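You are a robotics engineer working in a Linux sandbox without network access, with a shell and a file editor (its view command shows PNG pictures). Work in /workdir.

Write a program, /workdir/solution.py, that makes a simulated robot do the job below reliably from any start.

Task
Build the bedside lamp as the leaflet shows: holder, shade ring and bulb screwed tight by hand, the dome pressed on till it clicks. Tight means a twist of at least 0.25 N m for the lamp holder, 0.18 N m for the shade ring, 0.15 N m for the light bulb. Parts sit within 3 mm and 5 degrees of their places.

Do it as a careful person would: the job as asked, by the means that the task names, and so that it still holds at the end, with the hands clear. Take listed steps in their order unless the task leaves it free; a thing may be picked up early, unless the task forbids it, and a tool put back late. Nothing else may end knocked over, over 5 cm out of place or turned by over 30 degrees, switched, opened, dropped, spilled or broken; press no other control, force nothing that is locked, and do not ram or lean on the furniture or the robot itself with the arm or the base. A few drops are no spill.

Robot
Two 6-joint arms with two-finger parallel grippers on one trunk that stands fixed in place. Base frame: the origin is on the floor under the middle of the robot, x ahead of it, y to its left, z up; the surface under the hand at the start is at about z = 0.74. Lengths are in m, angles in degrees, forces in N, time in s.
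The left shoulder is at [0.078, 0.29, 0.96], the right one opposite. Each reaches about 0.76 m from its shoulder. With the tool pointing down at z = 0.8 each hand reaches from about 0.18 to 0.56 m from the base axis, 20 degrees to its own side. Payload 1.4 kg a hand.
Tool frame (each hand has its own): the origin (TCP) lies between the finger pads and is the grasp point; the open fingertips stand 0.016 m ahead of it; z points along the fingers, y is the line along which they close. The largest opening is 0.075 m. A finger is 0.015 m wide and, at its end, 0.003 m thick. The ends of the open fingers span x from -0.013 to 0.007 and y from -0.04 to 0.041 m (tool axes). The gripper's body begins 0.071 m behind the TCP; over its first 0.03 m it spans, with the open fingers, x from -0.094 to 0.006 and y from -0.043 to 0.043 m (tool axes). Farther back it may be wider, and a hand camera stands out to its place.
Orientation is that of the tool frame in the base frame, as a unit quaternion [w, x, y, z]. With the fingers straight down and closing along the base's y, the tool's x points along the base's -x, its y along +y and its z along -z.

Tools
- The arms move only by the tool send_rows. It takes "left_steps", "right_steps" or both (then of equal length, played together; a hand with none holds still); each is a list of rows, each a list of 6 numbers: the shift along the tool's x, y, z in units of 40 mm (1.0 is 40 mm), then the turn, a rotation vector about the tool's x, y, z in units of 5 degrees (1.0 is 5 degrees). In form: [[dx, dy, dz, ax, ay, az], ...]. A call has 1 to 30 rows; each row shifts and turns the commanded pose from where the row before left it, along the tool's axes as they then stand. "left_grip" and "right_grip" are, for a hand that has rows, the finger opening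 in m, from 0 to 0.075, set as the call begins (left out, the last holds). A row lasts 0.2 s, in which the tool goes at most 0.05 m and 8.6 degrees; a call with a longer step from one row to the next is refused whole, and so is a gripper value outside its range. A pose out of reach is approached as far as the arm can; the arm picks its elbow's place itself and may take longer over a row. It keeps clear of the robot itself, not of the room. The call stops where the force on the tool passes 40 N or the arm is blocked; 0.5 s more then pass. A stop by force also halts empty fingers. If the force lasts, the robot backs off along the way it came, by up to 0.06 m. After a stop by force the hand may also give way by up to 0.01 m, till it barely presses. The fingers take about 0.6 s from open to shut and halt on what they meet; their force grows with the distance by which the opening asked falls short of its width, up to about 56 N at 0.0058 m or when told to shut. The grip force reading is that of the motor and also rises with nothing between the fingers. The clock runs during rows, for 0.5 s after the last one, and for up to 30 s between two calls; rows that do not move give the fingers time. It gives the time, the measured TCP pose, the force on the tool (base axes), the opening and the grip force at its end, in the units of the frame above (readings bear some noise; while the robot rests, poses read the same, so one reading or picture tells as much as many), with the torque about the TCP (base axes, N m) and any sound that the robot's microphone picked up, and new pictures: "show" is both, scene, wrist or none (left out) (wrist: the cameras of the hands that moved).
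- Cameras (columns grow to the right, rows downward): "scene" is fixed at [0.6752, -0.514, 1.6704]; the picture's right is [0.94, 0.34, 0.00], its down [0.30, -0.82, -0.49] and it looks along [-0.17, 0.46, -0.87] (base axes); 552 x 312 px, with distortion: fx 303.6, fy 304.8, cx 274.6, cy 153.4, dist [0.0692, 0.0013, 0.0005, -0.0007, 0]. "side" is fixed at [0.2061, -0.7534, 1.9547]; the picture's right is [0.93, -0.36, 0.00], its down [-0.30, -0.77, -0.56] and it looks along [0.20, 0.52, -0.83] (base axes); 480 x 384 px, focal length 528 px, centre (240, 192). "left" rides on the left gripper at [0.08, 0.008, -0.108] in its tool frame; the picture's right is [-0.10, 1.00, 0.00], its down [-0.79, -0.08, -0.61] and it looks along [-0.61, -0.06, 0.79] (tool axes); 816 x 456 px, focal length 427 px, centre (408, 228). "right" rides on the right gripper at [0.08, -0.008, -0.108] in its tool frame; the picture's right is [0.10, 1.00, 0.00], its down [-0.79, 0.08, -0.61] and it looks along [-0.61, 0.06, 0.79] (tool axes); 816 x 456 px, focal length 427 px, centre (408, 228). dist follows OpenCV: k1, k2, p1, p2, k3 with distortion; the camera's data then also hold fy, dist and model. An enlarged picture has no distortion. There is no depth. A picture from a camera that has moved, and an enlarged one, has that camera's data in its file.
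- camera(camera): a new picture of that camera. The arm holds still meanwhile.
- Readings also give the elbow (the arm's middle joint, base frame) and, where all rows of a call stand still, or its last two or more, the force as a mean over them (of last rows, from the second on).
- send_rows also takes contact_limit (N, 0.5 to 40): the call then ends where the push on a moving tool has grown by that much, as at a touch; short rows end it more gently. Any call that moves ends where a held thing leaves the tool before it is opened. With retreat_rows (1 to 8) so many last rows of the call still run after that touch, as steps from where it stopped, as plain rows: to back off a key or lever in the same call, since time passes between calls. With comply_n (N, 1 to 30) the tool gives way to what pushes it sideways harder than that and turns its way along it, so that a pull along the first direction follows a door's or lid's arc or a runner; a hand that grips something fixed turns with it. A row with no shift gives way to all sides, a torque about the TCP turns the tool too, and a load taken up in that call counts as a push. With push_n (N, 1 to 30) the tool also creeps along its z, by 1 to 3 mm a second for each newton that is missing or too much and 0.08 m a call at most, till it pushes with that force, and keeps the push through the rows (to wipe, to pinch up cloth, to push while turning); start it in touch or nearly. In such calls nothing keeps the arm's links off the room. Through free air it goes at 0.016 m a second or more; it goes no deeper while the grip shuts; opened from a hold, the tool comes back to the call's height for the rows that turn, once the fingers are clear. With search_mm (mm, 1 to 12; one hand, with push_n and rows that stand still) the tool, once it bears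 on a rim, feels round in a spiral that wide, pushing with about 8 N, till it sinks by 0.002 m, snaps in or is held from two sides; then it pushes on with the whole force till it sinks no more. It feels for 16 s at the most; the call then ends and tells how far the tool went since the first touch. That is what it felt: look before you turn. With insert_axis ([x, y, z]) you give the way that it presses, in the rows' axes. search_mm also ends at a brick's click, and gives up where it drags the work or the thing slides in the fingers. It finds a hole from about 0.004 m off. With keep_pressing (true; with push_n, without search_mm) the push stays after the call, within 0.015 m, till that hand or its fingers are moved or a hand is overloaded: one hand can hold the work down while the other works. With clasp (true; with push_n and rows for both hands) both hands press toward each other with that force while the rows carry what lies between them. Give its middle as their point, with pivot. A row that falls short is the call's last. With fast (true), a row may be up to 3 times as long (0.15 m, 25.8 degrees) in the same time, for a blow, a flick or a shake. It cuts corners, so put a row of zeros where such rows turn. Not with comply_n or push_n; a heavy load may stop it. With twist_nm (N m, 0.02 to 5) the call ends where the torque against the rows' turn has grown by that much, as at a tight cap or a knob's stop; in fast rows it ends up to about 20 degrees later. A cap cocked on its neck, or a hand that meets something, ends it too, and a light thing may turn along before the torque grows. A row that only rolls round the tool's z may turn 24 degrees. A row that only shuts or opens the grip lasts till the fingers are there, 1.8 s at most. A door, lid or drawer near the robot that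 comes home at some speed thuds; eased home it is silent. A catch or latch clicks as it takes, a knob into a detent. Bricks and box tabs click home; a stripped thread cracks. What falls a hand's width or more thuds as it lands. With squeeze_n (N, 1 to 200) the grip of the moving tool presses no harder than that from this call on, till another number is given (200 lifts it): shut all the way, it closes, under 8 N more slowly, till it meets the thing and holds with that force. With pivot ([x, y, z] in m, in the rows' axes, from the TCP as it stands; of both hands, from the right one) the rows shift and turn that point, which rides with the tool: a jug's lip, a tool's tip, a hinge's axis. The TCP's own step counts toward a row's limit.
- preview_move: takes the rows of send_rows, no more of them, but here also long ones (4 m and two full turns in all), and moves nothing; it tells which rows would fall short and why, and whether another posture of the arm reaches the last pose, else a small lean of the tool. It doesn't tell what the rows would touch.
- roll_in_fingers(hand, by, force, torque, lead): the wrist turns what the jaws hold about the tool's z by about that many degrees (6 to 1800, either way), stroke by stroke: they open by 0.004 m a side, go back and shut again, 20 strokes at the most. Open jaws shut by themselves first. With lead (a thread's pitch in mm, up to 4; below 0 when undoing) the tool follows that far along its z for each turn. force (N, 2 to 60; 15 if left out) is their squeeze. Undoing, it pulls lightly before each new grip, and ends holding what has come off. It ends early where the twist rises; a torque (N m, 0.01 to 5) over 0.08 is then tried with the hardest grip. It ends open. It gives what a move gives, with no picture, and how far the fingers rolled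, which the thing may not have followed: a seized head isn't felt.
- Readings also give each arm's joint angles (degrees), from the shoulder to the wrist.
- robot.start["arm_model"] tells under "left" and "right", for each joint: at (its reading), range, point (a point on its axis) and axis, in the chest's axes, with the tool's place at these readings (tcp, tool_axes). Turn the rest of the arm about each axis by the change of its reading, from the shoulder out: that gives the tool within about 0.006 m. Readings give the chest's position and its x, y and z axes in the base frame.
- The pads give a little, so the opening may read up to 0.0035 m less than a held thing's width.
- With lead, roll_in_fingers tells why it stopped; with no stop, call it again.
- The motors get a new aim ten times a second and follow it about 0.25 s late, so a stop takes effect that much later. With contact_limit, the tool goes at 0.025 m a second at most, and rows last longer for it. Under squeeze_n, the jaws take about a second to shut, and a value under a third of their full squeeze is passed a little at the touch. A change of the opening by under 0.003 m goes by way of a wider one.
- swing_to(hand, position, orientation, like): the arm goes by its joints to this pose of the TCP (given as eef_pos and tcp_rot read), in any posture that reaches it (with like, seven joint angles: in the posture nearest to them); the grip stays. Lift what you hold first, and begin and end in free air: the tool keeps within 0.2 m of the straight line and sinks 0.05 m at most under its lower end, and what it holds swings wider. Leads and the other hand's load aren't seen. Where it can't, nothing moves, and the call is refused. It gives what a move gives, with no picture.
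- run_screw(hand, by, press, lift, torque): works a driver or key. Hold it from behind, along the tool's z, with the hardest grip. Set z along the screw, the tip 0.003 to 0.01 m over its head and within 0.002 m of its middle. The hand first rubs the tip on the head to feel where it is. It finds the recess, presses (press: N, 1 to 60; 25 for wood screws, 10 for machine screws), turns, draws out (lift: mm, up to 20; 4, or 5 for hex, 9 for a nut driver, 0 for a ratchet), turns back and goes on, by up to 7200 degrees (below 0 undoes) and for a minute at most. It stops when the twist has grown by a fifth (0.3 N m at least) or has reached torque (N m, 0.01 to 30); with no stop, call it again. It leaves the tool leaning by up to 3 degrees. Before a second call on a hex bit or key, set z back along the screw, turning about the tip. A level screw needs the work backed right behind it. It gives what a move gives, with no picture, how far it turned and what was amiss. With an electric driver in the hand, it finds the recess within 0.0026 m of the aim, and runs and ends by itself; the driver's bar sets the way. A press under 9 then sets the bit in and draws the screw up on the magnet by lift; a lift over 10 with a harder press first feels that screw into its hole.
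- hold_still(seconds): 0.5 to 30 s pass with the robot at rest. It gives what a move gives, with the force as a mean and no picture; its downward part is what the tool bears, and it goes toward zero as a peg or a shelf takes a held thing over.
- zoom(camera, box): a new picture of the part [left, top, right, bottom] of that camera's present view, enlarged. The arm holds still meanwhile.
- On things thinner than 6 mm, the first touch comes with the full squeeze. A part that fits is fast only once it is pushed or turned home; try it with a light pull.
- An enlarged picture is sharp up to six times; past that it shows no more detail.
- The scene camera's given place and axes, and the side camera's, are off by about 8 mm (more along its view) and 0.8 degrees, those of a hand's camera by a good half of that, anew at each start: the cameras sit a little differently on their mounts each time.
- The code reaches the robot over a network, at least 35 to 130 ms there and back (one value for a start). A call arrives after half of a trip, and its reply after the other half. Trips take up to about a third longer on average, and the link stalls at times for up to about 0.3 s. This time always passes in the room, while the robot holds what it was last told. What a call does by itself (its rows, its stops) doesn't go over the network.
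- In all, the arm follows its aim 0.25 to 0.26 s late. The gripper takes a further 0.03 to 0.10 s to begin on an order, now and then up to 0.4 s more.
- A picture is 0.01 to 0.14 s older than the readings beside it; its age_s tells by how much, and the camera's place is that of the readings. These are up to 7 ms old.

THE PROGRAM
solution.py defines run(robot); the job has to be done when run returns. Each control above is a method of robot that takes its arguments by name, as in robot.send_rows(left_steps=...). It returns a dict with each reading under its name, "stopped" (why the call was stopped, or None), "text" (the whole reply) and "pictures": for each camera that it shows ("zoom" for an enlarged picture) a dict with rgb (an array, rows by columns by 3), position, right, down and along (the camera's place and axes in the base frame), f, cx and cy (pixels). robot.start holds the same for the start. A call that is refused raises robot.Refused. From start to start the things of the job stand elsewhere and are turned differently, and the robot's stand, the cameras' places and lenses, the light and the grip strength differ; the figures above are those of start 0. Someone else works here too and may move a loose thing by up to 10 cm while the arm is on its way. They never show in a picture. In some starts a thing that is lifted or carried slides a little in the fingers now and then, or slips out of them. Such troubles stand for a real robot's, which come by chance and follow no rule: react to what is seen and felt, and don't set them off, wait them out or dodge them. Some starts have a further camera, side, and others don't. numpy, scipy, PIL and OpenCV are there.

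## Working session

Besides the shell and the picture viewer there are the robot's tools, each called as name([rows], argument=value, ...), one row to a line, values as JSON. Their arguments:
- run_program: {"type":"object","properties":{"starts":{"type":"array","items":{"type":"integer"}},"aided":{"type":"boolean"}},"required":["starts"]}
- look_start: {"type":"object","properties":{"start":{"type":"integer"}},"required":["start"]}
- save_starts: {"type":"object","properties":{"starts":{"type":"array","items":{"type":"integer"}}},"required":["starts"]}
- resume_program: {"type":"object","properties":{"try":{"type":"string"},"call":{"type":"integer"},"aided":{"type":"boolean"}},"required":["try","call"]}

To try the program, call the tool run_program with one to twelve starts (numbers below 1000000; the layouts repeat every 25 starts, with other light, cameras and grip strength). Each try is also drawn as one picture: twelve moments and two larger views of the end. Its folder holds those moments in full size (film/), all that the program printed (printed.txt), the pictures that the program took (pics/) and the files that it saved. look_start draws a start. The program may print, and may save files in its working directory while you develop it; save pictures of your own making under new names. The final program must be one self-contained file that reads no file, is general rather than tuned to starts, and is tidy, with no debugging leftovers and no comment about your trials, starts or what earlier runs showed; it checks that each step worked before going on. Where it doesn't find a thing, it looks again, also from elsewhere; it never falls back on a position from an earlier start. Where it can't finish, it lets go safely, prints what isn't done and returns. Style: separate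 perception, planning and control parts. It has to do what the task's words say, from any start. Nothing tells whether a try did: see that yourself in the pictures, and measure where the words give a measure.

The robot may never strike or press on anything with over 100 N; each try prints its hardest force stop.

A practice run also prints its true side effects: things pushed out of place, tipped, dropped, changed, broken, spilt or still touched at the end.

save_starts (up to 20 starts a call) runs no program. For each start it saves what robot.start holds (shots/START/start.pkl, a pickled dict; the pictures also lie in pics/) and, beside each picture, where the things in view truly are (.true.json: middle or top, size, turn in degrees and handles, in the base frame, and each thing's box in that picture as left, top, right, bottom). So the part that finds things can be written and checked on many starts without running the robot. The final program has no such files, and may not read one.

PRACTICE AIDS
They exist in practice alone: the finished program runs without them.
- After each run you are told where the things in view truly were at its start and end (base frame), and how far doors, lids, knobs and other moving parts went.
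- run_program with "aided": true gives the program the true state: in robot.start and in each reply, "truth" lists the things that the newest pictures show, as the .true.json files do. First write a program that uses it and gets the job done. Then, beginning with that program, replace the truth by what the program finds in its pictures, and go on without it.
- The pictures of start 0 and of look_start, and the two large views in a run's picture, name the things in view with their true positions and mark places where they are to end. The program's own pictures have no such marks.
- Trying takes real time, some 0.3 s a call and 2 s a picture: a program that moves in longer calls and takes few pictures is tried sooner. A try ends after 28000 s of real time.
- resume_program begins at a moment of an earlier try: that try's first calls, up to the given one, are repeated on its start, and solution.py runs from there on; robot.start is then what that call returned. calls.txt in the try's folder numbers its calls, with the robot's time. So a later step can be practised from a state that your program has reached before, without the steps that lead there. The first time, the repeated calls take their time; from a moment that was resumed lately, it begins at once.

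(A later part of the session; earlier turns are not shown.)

```bash
cd /workdir; cat src/b_see.py
```

```text
# ======================================================================================
# Perception
# ======================================================================================

class Rig:
    """An arm and its hand camera, with the errors that have been learnt about them.

    A posture is a pair of rows: the joint readings, and how far each joint's play is taken up (-1 to 1).
    The errors are the joints' offsets, play and flex under gravity, and a shift and a turn each of the base and the camera's mount.
    """

    OFFSETS, PLAY, FLEX, BASE, MOUNT = (slice(first, first + 6) for first in range(0, 30, 6))

    def __init__(self, start, side):
        self.side = side
        self.chain = Chain(start["arm_model"][side], start["chest position"], start["chest axes"])
        tcp, tool = self.chain.pose(self.chain.measured(start, side))
        picture = start["pictures"][side]
        self.eye = (picture["position"] - tcp) @ tool
        self.eye_axes = tool.T @ picture_axes(picture)
        units = np.array([DEG] * 18 + [MM] * 3 + [DEG] * 3 + [MM] * 3 + [DEG] * 3)
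        self.expected = units * np.ravel([(0, 0.3, 0, 0, 0, 0), (-0.18, -0.09, -0.02, -0.05, -0.08, -0.08), (0, 1.2, 0.2, 3.3, 4.7, 0),
                                          (0, 0, -2, 0, -0.9, 0), (0, 0, 0, 0, 0, 0)])
        self.spread = units * np.ravel([(0.5, 0.4, 0.4, 4, 4, 4), (0.02,) * 6, (0.01, 0.3, 0.5, 1, 1.3, 0.01),
                                        (15, 8, 5, 0.25, 0.4, 0.01), (4, 4, 4, 0.4, 0.4, 0.4)])
        self.errors = self.expected.copy()

    @property
    def base(self):
        return self.chain.points[0] + self.errors[self.BASE][:3]

    def bend(self, links, errors):
        """How far the hand's weight bends each joint."""
        tcp, _, points, axes = self.chain.frames(links)
        return (np.cross(UP, (points[..., 5:, :] + tcp[..., None, :]) / 2 - points) * axes).sum(-1) * errors[self.FLEX]

    def frames(self, joints, errors=None):
        """Like Chain.frames, for joint readings, in the room."""
        errors = self.errors if errors is None else errors
        links, lean = joints + errors[self.OFFSETS], turn(errors[self.BASE][3:])
        tcp, tool, points, axes = self.chain.frames(links + self.bend(links, errors))
        shift = self.chain.points[0] + errors[self.BASE][:3] - lean @ self.chain.points[0]
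        return tcp @ lean.T + shift, lean @ tool, points @ lean.T + shift, axes @ lean.T

    def tool(self, posture, errors=None):
        errors = self.errors if errors is None else errors
        return self.frames(posture[..., 0, :] + posture[..., 1, :] * errors[self.PLAY], errors)[:2]

    def camera(self, posture, errors=None):
        errors = self.errors if errors is None else errors
        position, rotation = self.tool(posture, errors)
        rotation = rotation @ turn(errors[self.MOUNT][3:])
        return position + rotation @ (self.eye + errors[self.MOUNT][:3]), rotation @ self.eye_axes

    def solve(self, position, rotation, seed=None):
        """Joint readings that put the tool at a pose, and their least distance from a joint limit (below 0: out of reach)."""
        offsets, lean = self.errors[self.OFFSETS], turn(self.errors[self.BASE][3:])
        links, reached = self.chain.solve((position - self.base) @ lean + self.chain.points[0], lean.T @ rotation, None if seed is None else seed + offsets)
        joints = links - self.bend(links, self.errors) - offsets
        room = np.minimum(joints - self.chain.limits[0], self.chain.limits[1] - joints).min(-1)
        return joints, np.where(reached, room, -1.0)


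def picture_axes(picture):
    return turn(turn_vector(np.stack([picture["right"], picture["down"], picture["along"]], 1)))


def sample(image, pixels):
    pixels = pixels.astype(np.float32)
    return cv2.remap(image, pixels[..., 0], pixels[..., 1], cv2.INTER_LINEAR, borderMode=cv2.BORDER_REPLICATE)


class View:
    """A picture with its camera. A hand camera's view also knows the arm's posture and the fingers' opening."""

    def __init__(self, picture, rig=None, posture=None, opening=None):
        self.rgb, self.focal = picture["rgb"], picture["f"]
        self.centre = np.array([picture["cx"], picture["cy"]]) - 0.5
        if "dist" in picture:
            lens = np.array([[self.focal, 0, self.centre[0]], [0, picture["fy"], self.centre[1]], [0, 0, 1]])
            ideal = np.array([[self.focal, 0, self.centre[0]], [0, self.focal, self.centre[1]], [0, 0, 1]])
            self.rgb = cv2.undistort(self.rgb, lens, np.array(picture["dist"]), None, ideal)
        self.image = cv2.GaussianBlur(self.rgb.astype(np.float32), (0, 0), 0.7) + 12
        self.size = np.array(self.rgb.shape[1::-1])
        self.position, self.axes = np.array(picture["position"], float), picture_axes(picture)
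        self.rig, self.posture, self.opening, self.blinds = rig, posture, opening, []
        self.refresh()

    def refresh(self):
        """Takes over the rig's latest calibration."""
        if self.rig:
            self.position, self.axes = self.rig.camera(self.posture)
            self.tool = self.rig.tool(self.posture)
            self.blinds = [Gripper(self.tool, self.opening, 0.8 * MM, [RACKS])]

    def local(self, points):
        return (points - self.position) @ self.axes

    def project(self, points):
        local = self.local(points)
        return local[..., :2] / np.maximum(local[..., 2:], 1e-3) * self.focal + self.centre

    def shows(self, points, others=()):
        """Which points lie in the picture and behind neither the fingers nor the other things."""
        pixels = self.project(points)
        seen = (pixels > 2).all(1) & (pixels < self.size - 3).all(1) & (self.local(points)[:, 2] > 0.02)
        for other in [*self.blinds, *others]:
            if seen.any():
                seen[seen] = ~other.hides(points[seen], self.position)
        return seen

    def across(self, normals):
        return unit((normals @ self.axes)[:, :2])

    def outline(self, thing, others=(), spacing=3.0):
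        """Points on the edges that a thing would show, and the edges' normals in the picture."""
        axes = thing.axes
        points, normals = thing.shape.edges((self.position - thing.position) @ axes)
        points, normals = points @ axes.T + thing.position, normals @ axes.T
        kept = np.unique((self.project(points) // spacing) @ [1, 5000], return_index=True)[1]
        kept = kept[self.shows(points[kept], others)]
        return points[kept], self.across(normals[kept])

    def leverage(self, points, normals):
        """How far each edge moves in the picture, along its normal, for a shift of its point."""
        local = self.local(points)
        slope = -(normals * local[:, :2]).sum(1, keepdims=True) / local[:, 2:]
        return np.hstack([normals, slope]) * self.focal / local[:, 2:] @ self.axes.T

    def contrast(self, points, normals, reach):
        """Slope of the picture, and its brightness, at each whole pixel from -reach to reach along the normals."""
        line = self.project(points)[:, None] + np.arange(-reach - 1, reach + 2)[:, None] * normals[:, None]
        total = sum(sample(self.image, line + aside * normals[:, None, ::-1] * [-1, 1]) for aside in (-1, 0, 1))
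        return length(total[:, 2:] - total[:, :-2]) / 2, total[:, 1:-1].mean(2)

    def seek(self, points, normals, reach):
        """Offset in pixels of the likeliest edge near each point, and how much to trust it (0 to 1)."""
        reach = int(np.ceil(reach)) + 1
        slope, brightness = self.contrast(points, normals, reach)
        strength, offsets = (slope / brightness)[:, 1:-1], np.arange(1 - reach, reach)
        crest = (slope[:, 1:-1] >= slope[:, :-2]) & (slope[:, 1:-1] >= slope[:, 2:])
        merit = crest * np.minimum(strength, 0.08 + 0.1 * strength) * np.exp(-2 * (offsets / reach) ** 2)
        best, fine, _ = peaks(slope, merit)
        return offsets[best] + fine, np.clip(strength[np.arange(len(best)), best] / 0.04, 0, 1) ** 2 * (merit.max(1) > 0)


def peaks(slope, merit):
    """For each row: the inner column of the highest merit, the slope's crest relative to it, and the slope there."""
    best = merit.argmax(1)
    before, peak, after = (slope[np.arange(len(best)), best + k] for k in range(3))
    return best, np.clip(0.5 * (before - after) / np.minimum(before - 2 * peak + after, -1e-6), -0.5, 0.5), peak


def robust_step(jacobian, offsets, trust, scale, prior, pull):
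    """Least-squares step that discounts outliers; prior is a precision, pull the step that it wants."""
    step = np.zeros(len(prior))
    for _ in range(6):
        weight = trust / (1 + ((offsets - jacobian @ step) / scale) ** 2) ** 2
        information = jacobian.T @ (jacobian * weight[:, None])
        step = np.linalg.solve(information + prior, jacobian.T @ (weight * offsets) + prior @ pull)
    return step, information


class Fit:
    """Things that move as one, fitted to the edges in a view.

    spread tells how far they may be from where they are thought to be (x, y, z), and tilt how far they may lean.
    point is where the first thing's axis is found at the pivot's height, and covariance how sure that is.
    support is the share of the outline that was found, out of count points.
    """

    def __init__(self, view, things, spread, others=(), tilt=1e-5, pivot=None):
        self.view, self.things, self.others = view, list(things), list(others)
        self.pivot = things[0].shape.height / 2 if pivot is None else pivot
        self.support, self.count = 0.0, 0
        spread = np.concatenate([np.broadcast_to(spread, 3), [tilt] * 3])
        prior, self.covariance = np.diag(spread ** -2), np.diag(spread[:3] ** 2)
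        start, upright = self.point, self.thing.axis
        if not self.trace():
            return
        self.shift(np.concatenate([self.search(spread[:3]), np.zeros(3)]))
        sway = np.clip(2 * tilt * things[0].shape.radius * view.focal / length(start - view.position), 4, 14)
        for reach, afresh in ((sway, True), (0.7 * sway, False), (0.5 * sway, False), (2, True), (2, False)):
            if afresh and not self.trace():
                return
            lever = view.leverage(self.points, self.normals)
            jacobian = np.hstack([lever, np.cross(self.points - self.point, lever)])
            offsets, trust = view.seek(self.points, self.normals, reach)
            pull = np.concatenate([start - self.point, np.cross(self.thing.axis, upright)])
            step, information = robust_step(jacobian, offsets, trust, max(0.3 * reach, 0.7), prior, pull)
            self.shift(step)
        self.count, self.covariance = len(offsets), np.linalg.inv(information + prior)[:3, :3]
        self.support = np.mean((np.abs(offsets - jacobian @ step) < 1) & (trust > 0.2))

    @property
    def thing(self):
        return self.things[0]

    @property
    def point(self):
        return self.thing.at(self.pivot)

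    def trace(self):
        outlines = [self.view.outline(thing, [t for t in self.things if t is not thing] + self.others) for thing in self.things]
        self.points, self.normals = (np.concatenate(column) for column in zip(*outlines))
        return len(self.points) >= 8

    def shift(self, step):
        pivot, rotation = self.point, turn(step[3:])
        self.points = pivot + step[:3] + (self.points - pivot) @ rotation.T
        self.things = [t.moved(pivot + step[:3] + rotation @ (t.position - pivot), rotation @ t.axis) for t in self.things]

    def search(self, spread):
        """The shift, out to three spreads, that lays most of the outline on edges."""
        lever = self.view.leverage(self.points, self.normals) * spread
        ways = np.linalg.svd(lever, full_matrices=False)[2]
        pixels = np.abs(lever @ ways.T).max(0)
        fineness = max(1.5, pixels.max() / 6)
        steps = grid(*[np.arange(-count, count + 1) * fineness / size for size in pixels + 1e-6 for count in [int(3 * size / fineness)]])
        steps = steps[length(steps) < 3.01]
        reach = int(3 * length(pixels)) + 2
        strength = np.minimum(np.divide(*self.view.contrast(self.points, self.normals, reach)), 0.08)
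        strength = cv2.GaussianBlur(strength, (0, 0), 0.6 * fineness, sigmaY=0.01)
        merit = strength[np.arange(len(lever)), np.rint(steps @ ways @ lever.T).astype(int) + reach].mean(1)
        return steps[(merit * (1 - 0.02 * length(steps) ** 2)).argmax()] @ ways * spread


def fit_in_hand(view, load, others, pivot=None):
    """Fits a part in its own hand's view; it may have slid, or swung about the line between the fingers."""
    best = Fit(view, [load], 0.8 * MM, others, 2 * DEG, pivot)
    tcp, tool = view.tool
    for swing in (0, 8, -8, 16, -16, 26, -26):
        if best.support > 0.66:
            break
        rotation = turn(tool[:, 1] * swing * DEG)
        fit = Fit(view, [load.moved(tcp + rotation @ (load.position - tcp), rotation @ load.axis)], 3.5 * MM, others, 4 * DEG, pivot)
        best = fit if fit.support > best.support + 0.04 else best
    return best


class Estimate:
    """A place that is known ever better as sightings of it come in."""

    def __init__(self, point, spread):
        self.point, self.covariance = point, np.eye(3) * spread ** 2

    def blur(self, spread):
        self.covariance = self.covariance + np.eye(3) * spread ** 2

    def sight(self, origin, first, second):
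        """Takes in that the place lies from the origin as the second fit's point lies from the first's."""
        ray = unit(first.point - first.view.position)
        noise = first.covariance + second.covariance + np.eye(3) * (0.2 * MM) ** 2 + np.outer(ray, ray) * (2 * MM) ** 2
        gain = self.covariance @ np.linalg.inv(self.covariance + noise)
        self.point = self.point + gain @ (origin + second.point - first.point - self.point)
        self.covariance = self.covariance - gain @ self.covariance

    @property
    def doubt(self):
        """The level direction in which the place is least sure, as long as the spread there."""
        variances, ways = np.linalg.eigh(self.covariance[:2, :2])
        return np.append(ways[:, 1], 0) * np.sqrt(variances[1])


def find_fingers(rig, views):
    """Learns how the hand camera sits on its mount from the dark outline of the open fingers. Gives the share found."""
    image = np.median([view.image.mean(2) for view in views], 0).astype(np.float32)
    counts = (14, 12, 3, 2, 6, 6, 6, 6)
    sides = np.repeat(np.diff(FINGER_OUTLINE, axis=0), counts, 0)
    shares = np.concatenate([(np.arange(count) + 0.5) / count for count in counts])[:, None]
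    finger = np.repeat(FINGER_OUTLINE[:-1], counts, 0) + shares * sides + [0, OPEN / 2, 0]
    points, sides = np.vstack([finger, finger * [1, -1, 1]]), np.vstack([sides, sides * [-1, 1, -1]])

    def project(points, mount):
        local = (points @ turn(mount[..., 3:]) - rig.eye - mount[..., None, :3]) @ rig.eye_axes
        return local[..., :2] / local[..., 2:] * views[0].focal + views[0].centre

    def outward(mount):
        return unit(project(points + 0.01 * sides, mount) - project(points, mount))[:, ::-1] * [-1, 1]

    mounts = np.pad(grid(*[np.arange(-16, 17, 1.25) * MM] * 3), ((0, 0), (0, 3)))
    smooth, pixels, normals = cv2.GaussianBlur(np.log(image), (0, 0), 1.5), project(points, mounts), 2.5 * outward(np.zeros(6))
    mount = mounts[np.clip(sample(smooth, pixels + normals) - sample(smooth, pixels - normals), -0.1, 0.25).sum(1).argmax()]
    prior = np.diag(np.repeat([8 * MM, 0.6 * DEG], 3) ** -2)
    for reach in (5, 4, 3, 2, 2):
        pixels, normals, offsets = project(points, mount), outward(mount), np.arange(-reach - 2, reach + 3)
        profile = sample(image, pixels[:, None] + offsets[:, None] * normals[:, None])
        slope = (profile[:, 2:] - profile[:, :-2]) / 2
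        best, fine, height = peaks(slope, slope[:, 1:-1] * np.exp(-0.5 * (offsets[2:-2] / reach) ** 2))
        found, trust = offsets[2:-2][best] + fine, np.clip(height / profile.mean(1) / 0.04, 0, 1) ** 2 * (pixels[:, 1] < 395)
        jacobian = ((project(points, mount + np.eye(6) * 1e-6) - pixels) * normals).sum(2).T / 1e-6
        mount = mount + robust_step(jacobian, found, trust, 0.3 * reach, prior, -mount)[0]
    rig.errors[Rig.MOUNT] = rig.expected[Rig.MOUNT] = mount
    rig.spread[Rig.MOUNT] = np.repeat([0.35 * MM, 0.15 * DEG], 3)
    return np.mean((np.abs(found) < 1) & (trust > 0.2))


def edge_maps(view, blur):
    """How much of an edge there is round each pixel, for each of eight directions of its normal."""
    gx, gy = (cv2.Sobel(np.log(view.image), cv2.CV_32F, *order) / 8 for order in ((1, 0), (0, 1)))
    maps = []
    for c, s, _ in (heading(angle).astype(np.float32) for angle in np.arange(8) * np.pi / 8):
        directed = np.minimum(length(gx * c + gy * s), 0.1) - np.minimum(length(gy * c - gx * s), 0.1)
        maps.append(cv2.GaussianBlur(np.maximum(directed, 0), (0, 0), blur))
    return np.array(maps)


def edge_kinds(normals):
    return np.round(bearing(normals) / np.pi * 8).astype(int) % 8


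def align_view(view, things):
    """Moves a badly placed view until the things' outlines lie on its edges."""
    points, normals = (np.concatenate(column) for column in zip(*(view.outline(thing, spacing=9) for thing in things)))
    if len(points) < 20:
        return
    sway = np.arange(-10, 10.1, 0.5)
    turns = turn(np.stack(np.meshgrid(sway, sway, np.arange(-7.5, 7.6, 1.5)), -1).reshape(-1, 3) * DEG)
    maps, kinds, local, merit = edge_maps(view, 3), edge_kinds(normals), view.local(points), []
    for batch in np.array_split(turns, 40):
        turned = local @ batch
        pixels = (turned[..., :2] / turned[..., 2:] * view.focal + view.centre).round().astype(int)
        inside = (pixels >= 0).all(-1) & (pixels < view.size).all(-1)
        pixels = np.clip(pixels, 0, view.size - 1)
        merit.append((maps[kinds, pixels[..., 1], pixels[..., 0]] * inside).sum(1))
    position, axes = view.position, view.axes
    view.axes = axes @ turns[np.concatenate(merit).argmax()]
    prior = np.diag(1 / np.repeat([0.02, 0.1], 3) ** 2)
    for reach in (14, 10, 7, 5, 3):
        points, normals = (np.concatenate(column) for column in zip(*(view.outline(thing) for thing in things)))
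        lever = view.leverage(points, normals)
        pull = np.concatenate([position - view.position, turn_vector(axes @ view.axes.T)])
        step = robust_step(-np.hstack([lever, np.cross(points - view.position, lever)]), *view.seek(points, normals, reach),
                           0.25 * reach, prior, pull)[0]
        view.position, view.axes = view.position + step[:3], turn(step[3:]) @ view.axes


def mosaic(tiles):
    """One picture out of enlarged pictures from the same place."""
    focal = np.mean([tile["f"] for tile in tiles])
    corners = np.array([(np.array([[0, 0], tile["rgb"].shape[1::-1]]) - [tile["cx"], tile["cy"]]) * focal / tile["f"] for tile in tiles])
    first = corners.min((0, 1))
    size = (corners.max((0, 1)) - first).astype(int)
    rgb = np.zeros((size[1], size[0], 3), np.uint8)
    for tile, corner in zip(tiles, corners[:, 0] - first):
        scale = focal / tile["f"]
        warp = np.column_stack([np.eye(2) * scale, corner + (scale - 1) / 2])
        cv2.warpAffine(tile["rgb"], warp, tuple(size), rgb, cv2.INTER_CUBIC, cv2.BORDER_TRANSPARENT)
    return {**tiles[0], "rgb": rgb, "f": focal, "cx": -first[0], "cy": -first[1]}


# Mean and spread of each material's colour beside the table's: logarithms of green, of red over green and of blue over green.
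COLOURS = {"table": ((0, 0, 0), (0.3, 0.025, 0.03)), "grey": ((-0.2, -0.07, 0.12), (0.35, 0.035, 0.05)),
           "dark": ((-0.95, -0.04, 0.07), (0.6, 0.05, 0.07)), "brass": ((-0.25, 0.16, -0.75), (0.5, 0.09, 0.33)),
           "wood": ((-0.3, 0.18, -0.24), (0.4, 0.07, 0.11)), "green": ((-0.28, -0.22, -0.12), (0.45, 0.08, 0.11)),
           "pale": ((0.35, -0.05, 0.05), (0.4, 0.03, 0.04))}


def workspace(bases, spacing):
    """Shifts from the origin to places on the table that an arm may reach."""
    places = grid(np.arange(0.2, 0.82, spacing), np.arange(-0.72, 0.72, spacing), [0.0])
    return places[length(places[:, None, :2] - np.array(bases)[:, :2]).min(1) < 0.76]


class Finder:
    """Searches one view for things that rest on the table."""

    def __init__(self, view, bases):
        places = workspace(bases, 4 * MM)
        self.view, self.places, self.table = view, places[view.shows(places + UP * (TABLE + 0.01))], 0
        middle = self.places[(np.abs(self.places[:, 1]) < 0.45) & (self.places[:, 0] < 0.65)]
        if len(middle):
            self.table = np.median(self.tints(self.read(view.image, middle + UP * TABLE)), 0)

    def read(self, image, points, *layer):
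        column, row = np.moveaxis(np.clip(self.view.project(points) + 0.5, 0, self.view.size - 1).astype(int), -1, 0)
        return image[(*layer, row, column)]

    def tints(self, pixels):
        return np.log(pixels - 6) @ np.float32([[0, 1, 0], [1, -1, -1], [0, 0, 1]]) - self.table

    def likeness(self, pixels, colour):
        """How much more each pixel is like a material than like the table or like nothing known (0 to 1)."""
        tints = self.tints(pixels)
        own, table = (np.exp(-0.5 * length((tints - mean) / spread) ** 2) for mean, spread in np.float32([COLOURS[colour], COLOURS["table"]]))
        return own / (0.05 + np.maximum(own, table))

    def scan(self, model, likeness, edges):
        """Places where colour and edges suit a model that stands over the origin, as (merit, thing)."""
        spots = model.cloud[np.linspace(0, len(model.shape.cloud) - 1, 14).astype(int)]
        tint = self.read(likeness, spots + self.places[:, None]).mean(1)
        places, tint = self.places[tint > 0.3], tint[tint > 0.3]
        apart = tint - 0.6 * self.read(likeness, 2 * spots - model.middle + places[:, None]).mean(1)
        cells, hits = (places[:, :2] // 0.05) @ [1, 100], []
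        for cell in list(dict.fromkeys(cells[np.argsort(-apart)]))[:16]:
            near = places[cells == cell]
            points, normals = self.view.outline(model.shifted(near.mean(0)), spacing=4)
            if len(points) > 15:
                merit = self.read(edges, points + (near - near.mean(0))[:, None], edge_kinds(normals)).mean(1) * tint[cells == cell] ** 0.5
                hits.append((merit.max(), model.shifted(near[merit.argmax()])))
        return hits

    def candidates(self, wanted, known):
        """Things that the view seems to show, for each list of models."""
        edges, found, unclaimed = edge_maps(self.view, 2.2), [], np.ones(self.view.size[::-1], np.float32)
        for thing in known:
            if thing.name not in ("foot", "stand") and self.view.local(thing.cloud)[:, 2].min() > 0.02:
                cv2.fillConvexPoly(unclaimed, cv2.convexHull(self.view.project(thing.cloud).astype(np.int32)), 0.5)
        for models in wanted:
            likeness = self.likeness(self.view.image, models[0].shape.colour) * unclaimed
            hits = sorted((hit for model in models for hit in self.scan(model, likeness, edges)), key=lambda hit: -hit[0])
            hits = [thing for _, thing in hits[:40] if stands_free(thing, known) and self.sees(thing, known)]
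            found += [thing for merit, thing in (self.judge(hit, known) for hit in hits[:6]) if merit > 0.5]
        return found

    def sees(self, thing, known):
        return self.view.shows(thing.cloud[::3], known).mean() > 0.6

    def judge(self, thing, known):
        """Fits a thing that may be there. Gives its merit (about 0 to 1; a large fit is rarely chance) and the thing as fitted."""
        lying = thing.axis[2] < 0.9
        fit = Fit(self.view, [thing], [2.5 * MM, 2.5 * MM, 1 * MM], known, 5 * DEG if lying else 1e-5)
        spots = fit.thing.cloud[self.view.shows(fit.thing.cloud, known)]
        if fit.count < 25 or not len(spots):
            return 0, thing
        found = on_table(thing.name, turn(UP * (bearing(fit.thing.axis) - bearing(thing.axis))) @ thing.axis) if lying else thing
        tint = self.likeness(self.read(self.view.image, spots), thing.shape.colour).mean()
        return fit.support * tint ** 0.4 * (thing.shape.radius / 0.02) ** 0.12, found.shifted((fit.thing.middle - found.middle) * [1, 1, 0])


def stands_free(thing, known):
    """Whether a thing takes up no room that a known one has."""
    others = [other for other in known if {thing.name, other.name} != {"bulb", "stand"}]
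    return all(length((thing.middle - other.middle)[:2]) > 0.7 * (thing.shape.radius + other.shape.radius) and
               (thing.axis[2] > 0.9 or other.shape.distance((thing.cloud - other.position) @ other.axes).min() > -8 * MM) for other in others)


def credit(finders, thing, known):
    """How well the views that ought to show a thing bear it out (0 to 1); None if there are none."""
    merits = sorted(finder.judge(thing, known)[0] for finder in finders if finder.sees(thing, known))
    return np.mean(merits[len(merits) // 3:]) if merits else None


def find(finders, wanted, known):
    """Finds a thing for each list of models, where it can."""
    names, found = [models[0].name for models in wanted], []
    for finder in finders + finders[:1]:
        missing, rated = {models[0].name: models for models in wanted if models[0].name in names}, []
        if not missing:
            break
        in_stand = [Thing("bulb", other.at(5 * MM)) for other in known + found if other.name == "stand" and "bulb" in names]
        for thing in in_stand + finder.candidates(missing.values(), known + found):
            if not any(other.name == thing.name and length(other.middle - thing.middle) < 3 * MM for _, other in rated):
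                rated.append((credit(finders, thing, known + found) or 0, thing))
        for merit, thing in sorted(rated, key=lambda hit: -hit[0]):
            log('   cand', thing.name, round(merit, 2), thing.middle * 1000, thing.name in names and stands_free(thing, known + found) and finder.sees(thing, known + found)) if VERBOSE else 0  #dev
            if merit > 0.55 and thing.name in names and stands_free(thing, known + found) and (thing in in_stand or finder.sees(thing, known + found)):
                names.remove(thing.name)
                found.append(thing)
    return found


class Calibration:
    """Finds both rigs' errors and the places of the things on the table together, from all sightings."""

    def __init__(self, rigs):
        self.rigs = rigs
        self.sightings = {rig.side: [] for rig in rigs}
        self.guesses = {}

    def add(self, thing, fit):
        """Notes a fit of a thing that stands still."""
        view = fit.view
        self.guesses.setdefault(thing, thing.position.copy())
        seen = view.local(fit.thing.middle)
        ray, distance = unit(seen), length(seen)
        pixel = distance / view.focal
        depth = distance * (0.006 + 0.3 * pixel / thing.shape.radius)
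        floor = np.eye(3) * ((0.3 * MM) ** 2 + (0.0015 * distance) ** 2) + np.outer(ray, ray) * depth ** 2
        covariance = view.axes.T @ fit.covariance @ view.axes + floor
        self.sightings[view.rig.side].append((thing, view.posture, seen, np.linalg.cholesky(np.linalg.inv(covariance)).T))

    def solve(self, rounds=3):
        things = list(self.guesses)
        count = len(self.rigs[0].errors)
        size = count * len(self.rigs)
        for _ in range(rounds):
            precision = np.concatenate([rig.spread for rig in self.rigs] + [[30 * MM] * 2 * len(things)]) ** -2
            pull = np.concatenate([rig.expected - rig.errors for rig in self.rigs] + [(self.guesses[t] - t.position)[:2] for t in things])
            normal, wanted = np.diag(precision), precision * pull
            for number, rig in enumerate(self.rigs):
                if not self.sightings[rig.side]:
                    continue
                owners, postures, seen, whiten = zip(*self.sightings[rig.side])
                postures, seen, whiten = np.array(postures), np.array(seen), np.array(whiten)
                middles = np.array([thing.middle for thing in owners])

                def misses(errors):
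                    position, axes = rig.camera(postures, errors)
                    return apply(whiten, apply(inverse(axes), middles - position) - seen)

                miss = misses(rig.errors)
                jacobian = np.zeros((len(owners), 3, len(precision)))
                for k, nudge in enumerate(np.eye(count) * 1e-6):
                    jacobian[..., count * number + k] = (misses(rig.errors + nudge) - miss) / 1e-6
                by_place = whiten @ inverse(rig.camera(postures)[1])
                for row, thing in enumerate(owners):
                    column = size + 2 * things.index(thing)
                    jacobian[row, :, column:column + 2] = by_place[row, :, :2]
                scale = max(2.5, 1.5 * np.median(length(miss)))
                weight = np.repeat(1 / (1 + (length(miss) / scale) ** 2), 3)
                jacobian = jacobian.reshape(-1, len(precision))
                normal += jacobian.T @ (jacobian * weight[:, None])
                wanted -= jacobian.T @ (weight * miss.ravel())
            step = np.linalg.solve(normal, wanted)
            for number, rig in enumerate(self.rigs):
                rig.errors += step[count * number:count * (number + 1)]
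            for thing, shift in zip(things, step[size:].reshape(-1, 2)):
                thing.position[:2] += shift
```

```bash
cd /workdir; cat src/c_plan.py
```

```text
# ======================================================================================
# Planning
# ======================================================================================

class Grasp:
    """The tool's pose in a thing's own frame; any turn of it about the thing's axis does as well."""

    def __init__(self, position, rotation, width, cost=0.0):
        self.position, self.rotation, self.width, self.cost = position, rotation, width, cost

    @staticmethod
    def of(held, width):
        """The grasp that a thing is in, from where it lies in the tool's frame."""
        forward = unit(np.cross([0, 1, 0], held.axis))
        rotation = np.array([forward, np.cross(held.axis, forward), held.axis])
        return Grasp(-rotation @ held.position, rotation, width)

    @property
    def opening(self):
        return min(self.width + 22 * MM, OPEN)

    def held(self, thing):
        return thing.moved(np.zeros(3), UP).within(self.position, self.rotation)

    def poses(self, thing, spins):
        spin = thing.axes @ turn(np.multiply.outer(spins, UP))
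        return thing.position + spin @ self.position, spin @ self.rotation


def retreat(rotation):
    """The direction in which a hand with these axes leaves a grasp."""
    return unit(UP - 0.7 * rotation[:, 2])


def tipped(rig, position, rotation, angle):
    """A tool's axes, tipped away from the arm's base; that unbends the wrist."""
    return turn(np.cross(UP, unit((rig.base - position) * [1, 1, 0])) * angle) @ rotation


def standoff(rig, position, rotation, distance=0.05):
    """The pose from which a hand comes into a grasp, and to which it leaves."""
    poses = [(position + retreat(rotation) * distance, tipped(rig, position, rotation, tip * DEG)) for tip in (0, 4, 8, 12, -4, 16, -8, 20)]
    return max(poses, key=lambda pose: min(rig.solve(*pose)[1], 3 * DEG))


# Where the fingers pinch each part: the height on it and its width there, and the spot of the pads (tool x and z), in mm.
PINCHES = {"foot": (62, 9.6, -4, 2), "cover": (29, 26, -1, 9), "collar": (8, 30, 0, 11), "sleeve": (28, 23.6, -2, 6),
           "bead": (12.5, 40, -1, 8), "spacer": (8, 44, 0, 11), "holder": (35, 37, -3, 5), "ring": (10, 50, -1, 9),
           "bulb": (53.7, 45, -3, 3), "dome": (70, 14.7, 0, 10)}
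# A hand that leans far, to reach far, pinches so much nearer and higher (mm); that keeps its camera off the table.
FAR_SHIFTS = {"foot": (0, 20), "collar": (1.5, 4), "sleeve": (2, 4), "bead": (3, 7), "spacer": (2, 4)}
BULB_CAP = (17, 25.8, 0, 9)
STRETCHED = 23 * DEG


def grasps_for(name, pitches):
    """Grasps of a part, leaning by each of the pitches (degrees, the best first)."""
    grasps = []
    for rank, pitch in enumerate(pitches):
        if name == "shade":
            for sign in (1, -1):
                rotation = turn([-sign * 22 * DEG, 0, 0]) @ tool_axes(0.0, pitch * DEG)
                grasps.append(Grasp(np.array([0, sign * 65.2, 30.5]) * MM - rotation @ [0, 0, 6 * MM], rotation, 2.5 * MM, 0.6 * rank))
        else:
            nearer, higher = np.array(FAR_SHIFTS.get(name, (0, 0))) * MM * np.clip((pitch - 46) / 6, 0, 1) * (pitch < 70)
            rotation = tool_axes(0.0, pitch * DEG)
            for height, width, x, z in np.array([PINCHES[name]] + [BULB_CAP] * (name == "bulb" and abs(pitch) > 70)) * MM:
                grasps.append(Grasp([-nearer, 0, height + higher] - rotation @ [x, 0, z], rotation, width, 0.6 * rank))
    return grasps


ROBOT_STAND = np.vstack([grid([0.18], np.arange(-0.42, 0.43, 0.015), [0.8, 0.82, 0.84, 0.865]),
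                         grid([0.04, 0.08, 0.12, 0.15], np.arange(-0.42, 0.43, 0.02), [0.865]),
                         grid([-0.01], [-0.03, 0.03], np.arange(0.88, 1.4, 0.03))])


PARKED = np.array([-50, -5, 110, 50, 90, 0]) * DEG


def out_of_sight(rig, eye):
    """Postures beside the table, those first that hide least of it from an eye."""
    postures = [np.array([swing, *folded, 90, 0]) * DEG for swing in (-50, -75, -100) for folded in ((-5, 110, 50), (25, 75, 45))]
    places = grid(np.arange(0.26, 0.74, 0.03), np.arange(-0.6, 0.61, 0.03), [TABLE])
    return sorted(postures, key=lambda joints: Limb(rig.frames(joints)).hides(places, eye).sum() + 8 * length(joints - PARKED))


def survey_postures(rig, middle):
    """Joint readings from which the hand camera looks over the table in different ways."""
    outward = 1 if rig.side == "left" else -1
    for aside, reach, height, swing, tip in ((0.2, 0.22, 0.97, 0, 0), (0.05, 0.28, 0.95, -25, -10), (0, 0.3, 0.96, 35, -20),
                                             (-0.1, 0.3, 0.97, 0, 15), (0, 0.33, 0.94, 10, -30), (0.1, 0.25, 0.97, -10, -5)):
        target = middle + [0, outward * aside, 0]
        way = bearing(target - rig.base)
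        position = (rig.base + heading(way) * reach) * [1, 1, 0] + UP * height
        pitch = np.arctan2(length((target - position)[:2]) + 0.08, height + 0.1 - TABLE) + (tip - 28) * DEG
        joints, room = rig.solve(position, tool_axes(way + outward * swing * DEG, max(pitch, 0)))
        if room > 0:
            yield joints


def outskirts(things, bases):
    """A wall that leans outward round the ground taken by the things: what lies beyond has not been seen."""
    ring = np.array([heading(angle) for angle in np.arange(0, 360, 30) * DEG])
    ground = np.vstack([thing.position + ring * thing.shape.radius for thing in things] + [base + ring * 0.3 for base in bases])
    corners = ground[ConvexHull(ground[:, :2]).vertices] * [1, 1, 0]
    wall = []
    for a, b in zip(corners, np.roll(corners, -1, 0)):
        outward = unit(np.cross(b - a, UP))
        for height in np.arange(0.02, 0.29, 0.025) if outward[0] > 0.2 else ():
            wall.append(np.linspace(a, b, int(length(b - a) / 0.025) + 2) + outward * (0.03 + 0.7 * height) + UP * (TABLE + height))
    return np.vstack(wall)


class Space:
    """The room that one arm has among the things, the robot's stand and the other arm."""

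    def __init__(self, rig, things, fixed, other_frames):
        self.rig = rig
        tcp, tool, points, _ = other_frames
        other_hand = grid(np.linspace(-0.095, 0.1, 7), [-0.065, 0, 0.065], [-0.17, -0.13, -0.1, -0.07])
        other_hand = np.vstack([other_hand[(other_hand[:, 0] < 0.01) | (other_hand[:, 1] == 0)], grid([-0.02, 0.008], [-0.045, 0, 0.045], [-0.03, 0.016])])
        self.points = np.vstack([thing.cloud for thing in things] + [ROBOT_STAND, fixed, other_hand @ tool.T + tcp])
        self.high_points = cKDTree(self.points[self.points[:, 2] > TABLE + 0.045])
        self.other_balls = arm_balls(points)

    def clearance(self, joints, opening, held=None, table=True):
        """The least gap round the arm, its hand and what it holds, for each row of joint readings; 40 mm at the most."""
        gaps = []
        fingers = np.vstack([(block.corners + [0, opening / 2, 0]) * [1, sign, 1] for block in FINGER for sign in (1, -1)])
        corners = np.vstack([fingers, PALM.corners, CAMERA.corners] + ([] if held is None else [held.cloud]))
        for tcp, tool, points, _ in zip(*self.rig.frames(np.atleast_2d(joints))):
            balls = arm_balls(points)
            own = np.vstack([self.points, balls[:3] + unit(tcp - balls[:3]) * 0.045]) - tcp
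            own = own[length(own) < 0.22] @ tool
            gap = [0.04, length(balls[:, None] - self.other_balls).min() - 0.125, self.high_points.query(balls[7:])[0].min() - 0.047]
            near = [block.distance(own) for block in (PALM, WRIST, CAMERA)] + [block.distance(from_pad(own, opening)) for block in FINGER]
            near += [block.distance((self.other_balls - tcp) @ tool) - 0.08 for block in (PALM, WRIST, CAMERA)]
            if held is not None:
                near.append(held.shape.distance((own - held.position) @ held.axes))
            near.append(tcp[2] + (corners if table else CAMERA.corners) @ tool[2] - TABLE)
            gaps.append(min(min(gap), np.concatenate(near).min()))
        return np.array(gaps)

    def leg_is_free(self, a, b, opening, held, ends, margin):
        """Whether a straight joint-space leg keeps a margin; next to the route's ends less is asked."""
        tcp, tool = self.rig.frames(np.linspace(a, b, 5))[:2]
        sweep = length(np.diff(tcp, axis=0)).sum() + 0.1 * length(turn_vector(tool[0].T @ tool[-1]))
        joints = np.linspace(a, b, int(sweep / (0.8 * margin)) + 2)
        tcp = self.rig.frames(joints)[0]
        needed = np.min([np.full(len(tcp), margin)] + [gap - 2 * MM + 8 * margin * length(tcp - end) for end, gap in ends], 0)
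        order = np.argsort(np.arange(len(joints)) % 4, kind="stable")
        return all(self.clearance(joints[k], opening, held)[0] >= needed[k] for k in order)

    def waypoints(self, start, goal):
        """Postures above and behind the way, and folded ones."""
        nodes = [np.array([angle, *folded]) for angle in np.linspace(start[0], goal[0], 3)
                 for folded in np.array([[-5, 110, 50, 90, 0], [0, 85, 50, 90, 0]]) * DEG]
        for joints in (start, goal, (start + goal) / 2):
            tcp, tool = self.rig.frames(joints)[:2]
            back = unit((self.rig.base - tcp) * [1, 1, 0])
            for up, inward, tip in ((0.05, 0, 0), (0.1, 0, 0), (0.05, 0.08, 0), (0.12, 0.1, 0), (0.1, 0.03, 20), (0.17, 0.05, 25), (0.25, 0.1, 40)):
                via, room = self.rig.solve(tcp + UP * up + back * inward, tipped(self.rig, tcp, tool, tip * DEG), joints)
                if room > 3 * DEG and via[2] > STRETCHED:
                    nodes.append(via)
        return nodes

    def route(self, start, goal, opening, held=None):
        """Joint readings to pass through on a free way from start to goal."""
        ends = [(self.rig.frames(q)[0], min(self.clearance(q, opening, held)[0], 0.018)) for q in (start, goal)]
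        for margin in (0.018, 0.012, 0.007):
            free = partial(self.leg_is_free, opening=opening, held=held, ends=ends, margin=margin)
            way = cheapest_way([start, goal] + self.waypoints(start, goal), free) or explored_way(start, goal, free, self.rig.chain.limits)
            if way:
                return np.array(way)
        raise Trouble("the %s arm has no free way" % self.rig.side)

    def choose(self, grasp, stops, spins=None):
        """The best turn of a grasp about the thing's axis, for the thing at each of the stops in turn.

        Gives (merit, spin, joint readings at the stops), or None.
        """
        if spins is None:
            spins = bearing(stops[0].position - self.rig.base) + np.arange(0, 360, 12) * DEG
        tips = FINGER[0].corners[[0, 1, 6]] + [0, grasp.opening / 2, 0]
        for stop in stops:
            positions, rotations = grasp.poses(stop, spins)
            spins = spins[positions[:, 2] + (rotations[:, 2] @ np.vstack([tips, tips * [1, -1, 1]]).T).min(1) > TABLE - 2.5 * MM]
        if not len(spins):
            return None
        solved = [self.rig.solve(*grasp.poses(stop, spins)) for stop in stops]
        joints, room = np.stack([s[0] for s in solved], 1), np.min([s[1] for s in solved], 0)
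        room = np.minimum(room, (joints[..., 2].min(1) - STRETCHED) / 2)
        merit = np.minimum(room / (12 * DEG), 1) * 3 - length(joints[:, 0, 4:] - [90 * DEG, 0]) - grasp.cost
        best = None
        for k in sorted(np.flatnonzero(room > 2 * DEG), key=lambda k: -merit[k]):
            if best and merit[k] + 4 < best[0]:
                break
            gap = self.clearance(joints[k], grasp.opening, table=False).min()
            score = merit[k] + 4 * min(gap / 0.015, 1)
            if gap > 3 * MM and (best is None or score > best[0]):
                best = score, spins[k], joints[k]
        return best

    def sweep(self, grasp, stops):
        """The longest clockwise turn of a grasp about a thing's axis that is free at all stops, as spins 6 degrees apart."""
        spins = -np.arange(0, 360, 6) * DEG
        free = np.ones(len(spins), bool)
        for stop in stops:
            joints, room = self.rig.solve(*grasp.poses(stop, spins))
            free &= (room > 5 * DEG) & (joints[:, 2] > STRETCHED + 12 * DEG)
            free[free] = self.clearance(joints[free], grasp.opening) > 6 * MM
        first = np.argmin(free)
        run = max(np.split(np.arange(len(free)), np.flatnonzero(~np.roll(free, -first))), key=len)
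        return spins[first] - run[1:] * 6 * DEG

    def lookout(self, target, elevation, doubt, blinds, joints_now):
        """Joint readings from which the hand camera sees a point well, looking across the direction of doubt; or None."""
        around, distance, rise = grid(np.arange(-72, 73, 12) * DEG, [0.24, 0.28, 0.33, 0.39, 0.45], np.array([0, 8, 18]) * DEG).T
        around = around + bearing(self.rig.base - target)
        eyes = target + distance[:, None] * apply(turn(np.multiply.outer(around, UP)) @ turn(np.multiply.outer(elevation + rise, [0, -1, 0])), [1, 0, 0])
        rotations = tool_axes(around + np.pi, 58 * DEG - elevation - rise)
        joints, room = self.rig.solve(eyes - rotations @ self.rig.eye, rotations)
        merit = 3 * np.sin(around - bearing(doubt)) ** 2 - 5 * distance - 2 * rise - 0.3 * length(joints - joints_now)
        for k in sorted(np.flatnonzero((room > 3 * DEG) & (joints[:, 2] > STRETCHED + 8 * DEG)), key=lambda k: -merit[k]):
            if not any(blind.hides(target[None], eyes[k])[0] for blind in blinds) and self.clearance(joints[k], OPEN)[0] > 0.03:
                return joints[k]
        return None


def deepest(held, radius):
    """How far a rod may rise through a held part, from its underside, before it nears the hand's body."""
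    heights = np.arange(0, 0.15, MM)
    rod = held.at(heights[:, None])
    return heights[np.cumprod(np.min([block.distance(rod) for block in (PALM, WRIST, CAMERA)], 0) > radius + 6 * MM) > 0][-1]


def cheapest_way(nodes, free):
    """The postures on the cheapest way of free legs from the first node to the second, or None."""
    cost = length((np.array(nodes)[:, None] - nodes) * [1, 1, 1, 0.6, 0.4, 0.3]) + 0.1
    checked = set()
    while True:
        total, before = dijkstra(cost, indices=0, return_predecessors=True)
        if np.isinf(total[1]):
            return None
        way = [1]
        while way[0]:
            way.insert(0, before[way[0]])
        for a, b in zip(way, way[1:]):
            if (a, b) not in checked and not free(nodes[a], nodes[b]):
                cost[a, b] = np.inf
                break
            checked.add((a, b))
        else:
            return [nodes[k] for k in way[1:]]


def explored_way(start, goal, free, limits):
    """Grows trees of free legs from both ends, at random, till they meet. Gives the postures on the way, or None."""
    dice, trees = np.random.default_rng(0), [[[start]], [[goal]]]
    for attempt in range(240):
        own, other = trees[attempt % 2], trees[1 - attempt % 2]
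        branch = own[dice.integers(len(own))]
        node = branch[-1] + dice.normal([0, -4, 0, 2, 0, 0], [10, 10, 12, 12, 8, 12]) * dice.uniform(0.4, 1.5) * DEG
        node = np.clip(node, limits[0] + 4 * DEG + np.eye(6)[2] * STRETCHED, limits[1] - 4 * DEG)
        if free(branch[-1], node):
            own.append(branch + [node])
            nearest = min(other, key=lambda branch: length(branch[-1] - node))
            if free(node, nearest[-1]):
                return cheapest_way([start, goal] + own[-1][1:] + nearest[1:], free)
    return None


def gaps_at(places, radius, things):
    """The gap round a disc on the table at each place."""
    return np.min([length((places - thing.middle)[:, :2]) - length((thing.cloud - thing.middle)[:, :2]).max() for thing in things], 0) - radius


def awkwardness(places, bases):
    """How far each place is from being within both arms' reach, and handy for one of them."""
    distances = np.sort(length((places[:, None] - bases)[..., :2]))
    return (np.maximum(distances - [0.45, 0.52], 0) + np.maximum(0.35 - distances, 0)).sum(1)


def dragging_way(foot, things, bases):
    """Places through which the foot can be dragged, between the things, to a handier site; none if that gains little."""
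    steps = np.arange(-45, 46) * 0.01
    places = foot.position + grid(steps, steps, [0.0])
    start, gaps = len(places) // 2, gaps_at(places, SHAPES["cover"].radius, things)
    free = np.flatnonzero((gaps > min(0.012, gaps[start] - 2 * MM)) & (places[:, 0] > 0.3) & (places[:, 0] < foot.position[0] + 0.06) | (np.arange(len(places)) == start))
    places, gaps, start = places[free], gaps[free], np.searchsorted(free, start)
    a, b = cKDTree(places).query_pairs(0.023, output_type="ndarray").T
    toll = 1 + (np.maximum(0.04 - gaps, 0) / 0.012) ** 2
    graph = coo_matrix((length(places[a] - places[b]) * (toll[a] + toll[b]) / 2, (a, b)), (len(places),) * 2)
    effort, before = dijkstra(graph, directed=False, indices=start, return_predecessors=True)
    cost = awkwardness(places, bases) + np.maximum(0.025 - gaps, 0) + 0.04 * effort
    way = [cost.argmin()]
    if cost[way[0]] > cost[start] - 0.02:
        return places[:0]
    while way[0] != start:
        way.insert(0, before[way[0]])
    return places[way]
```

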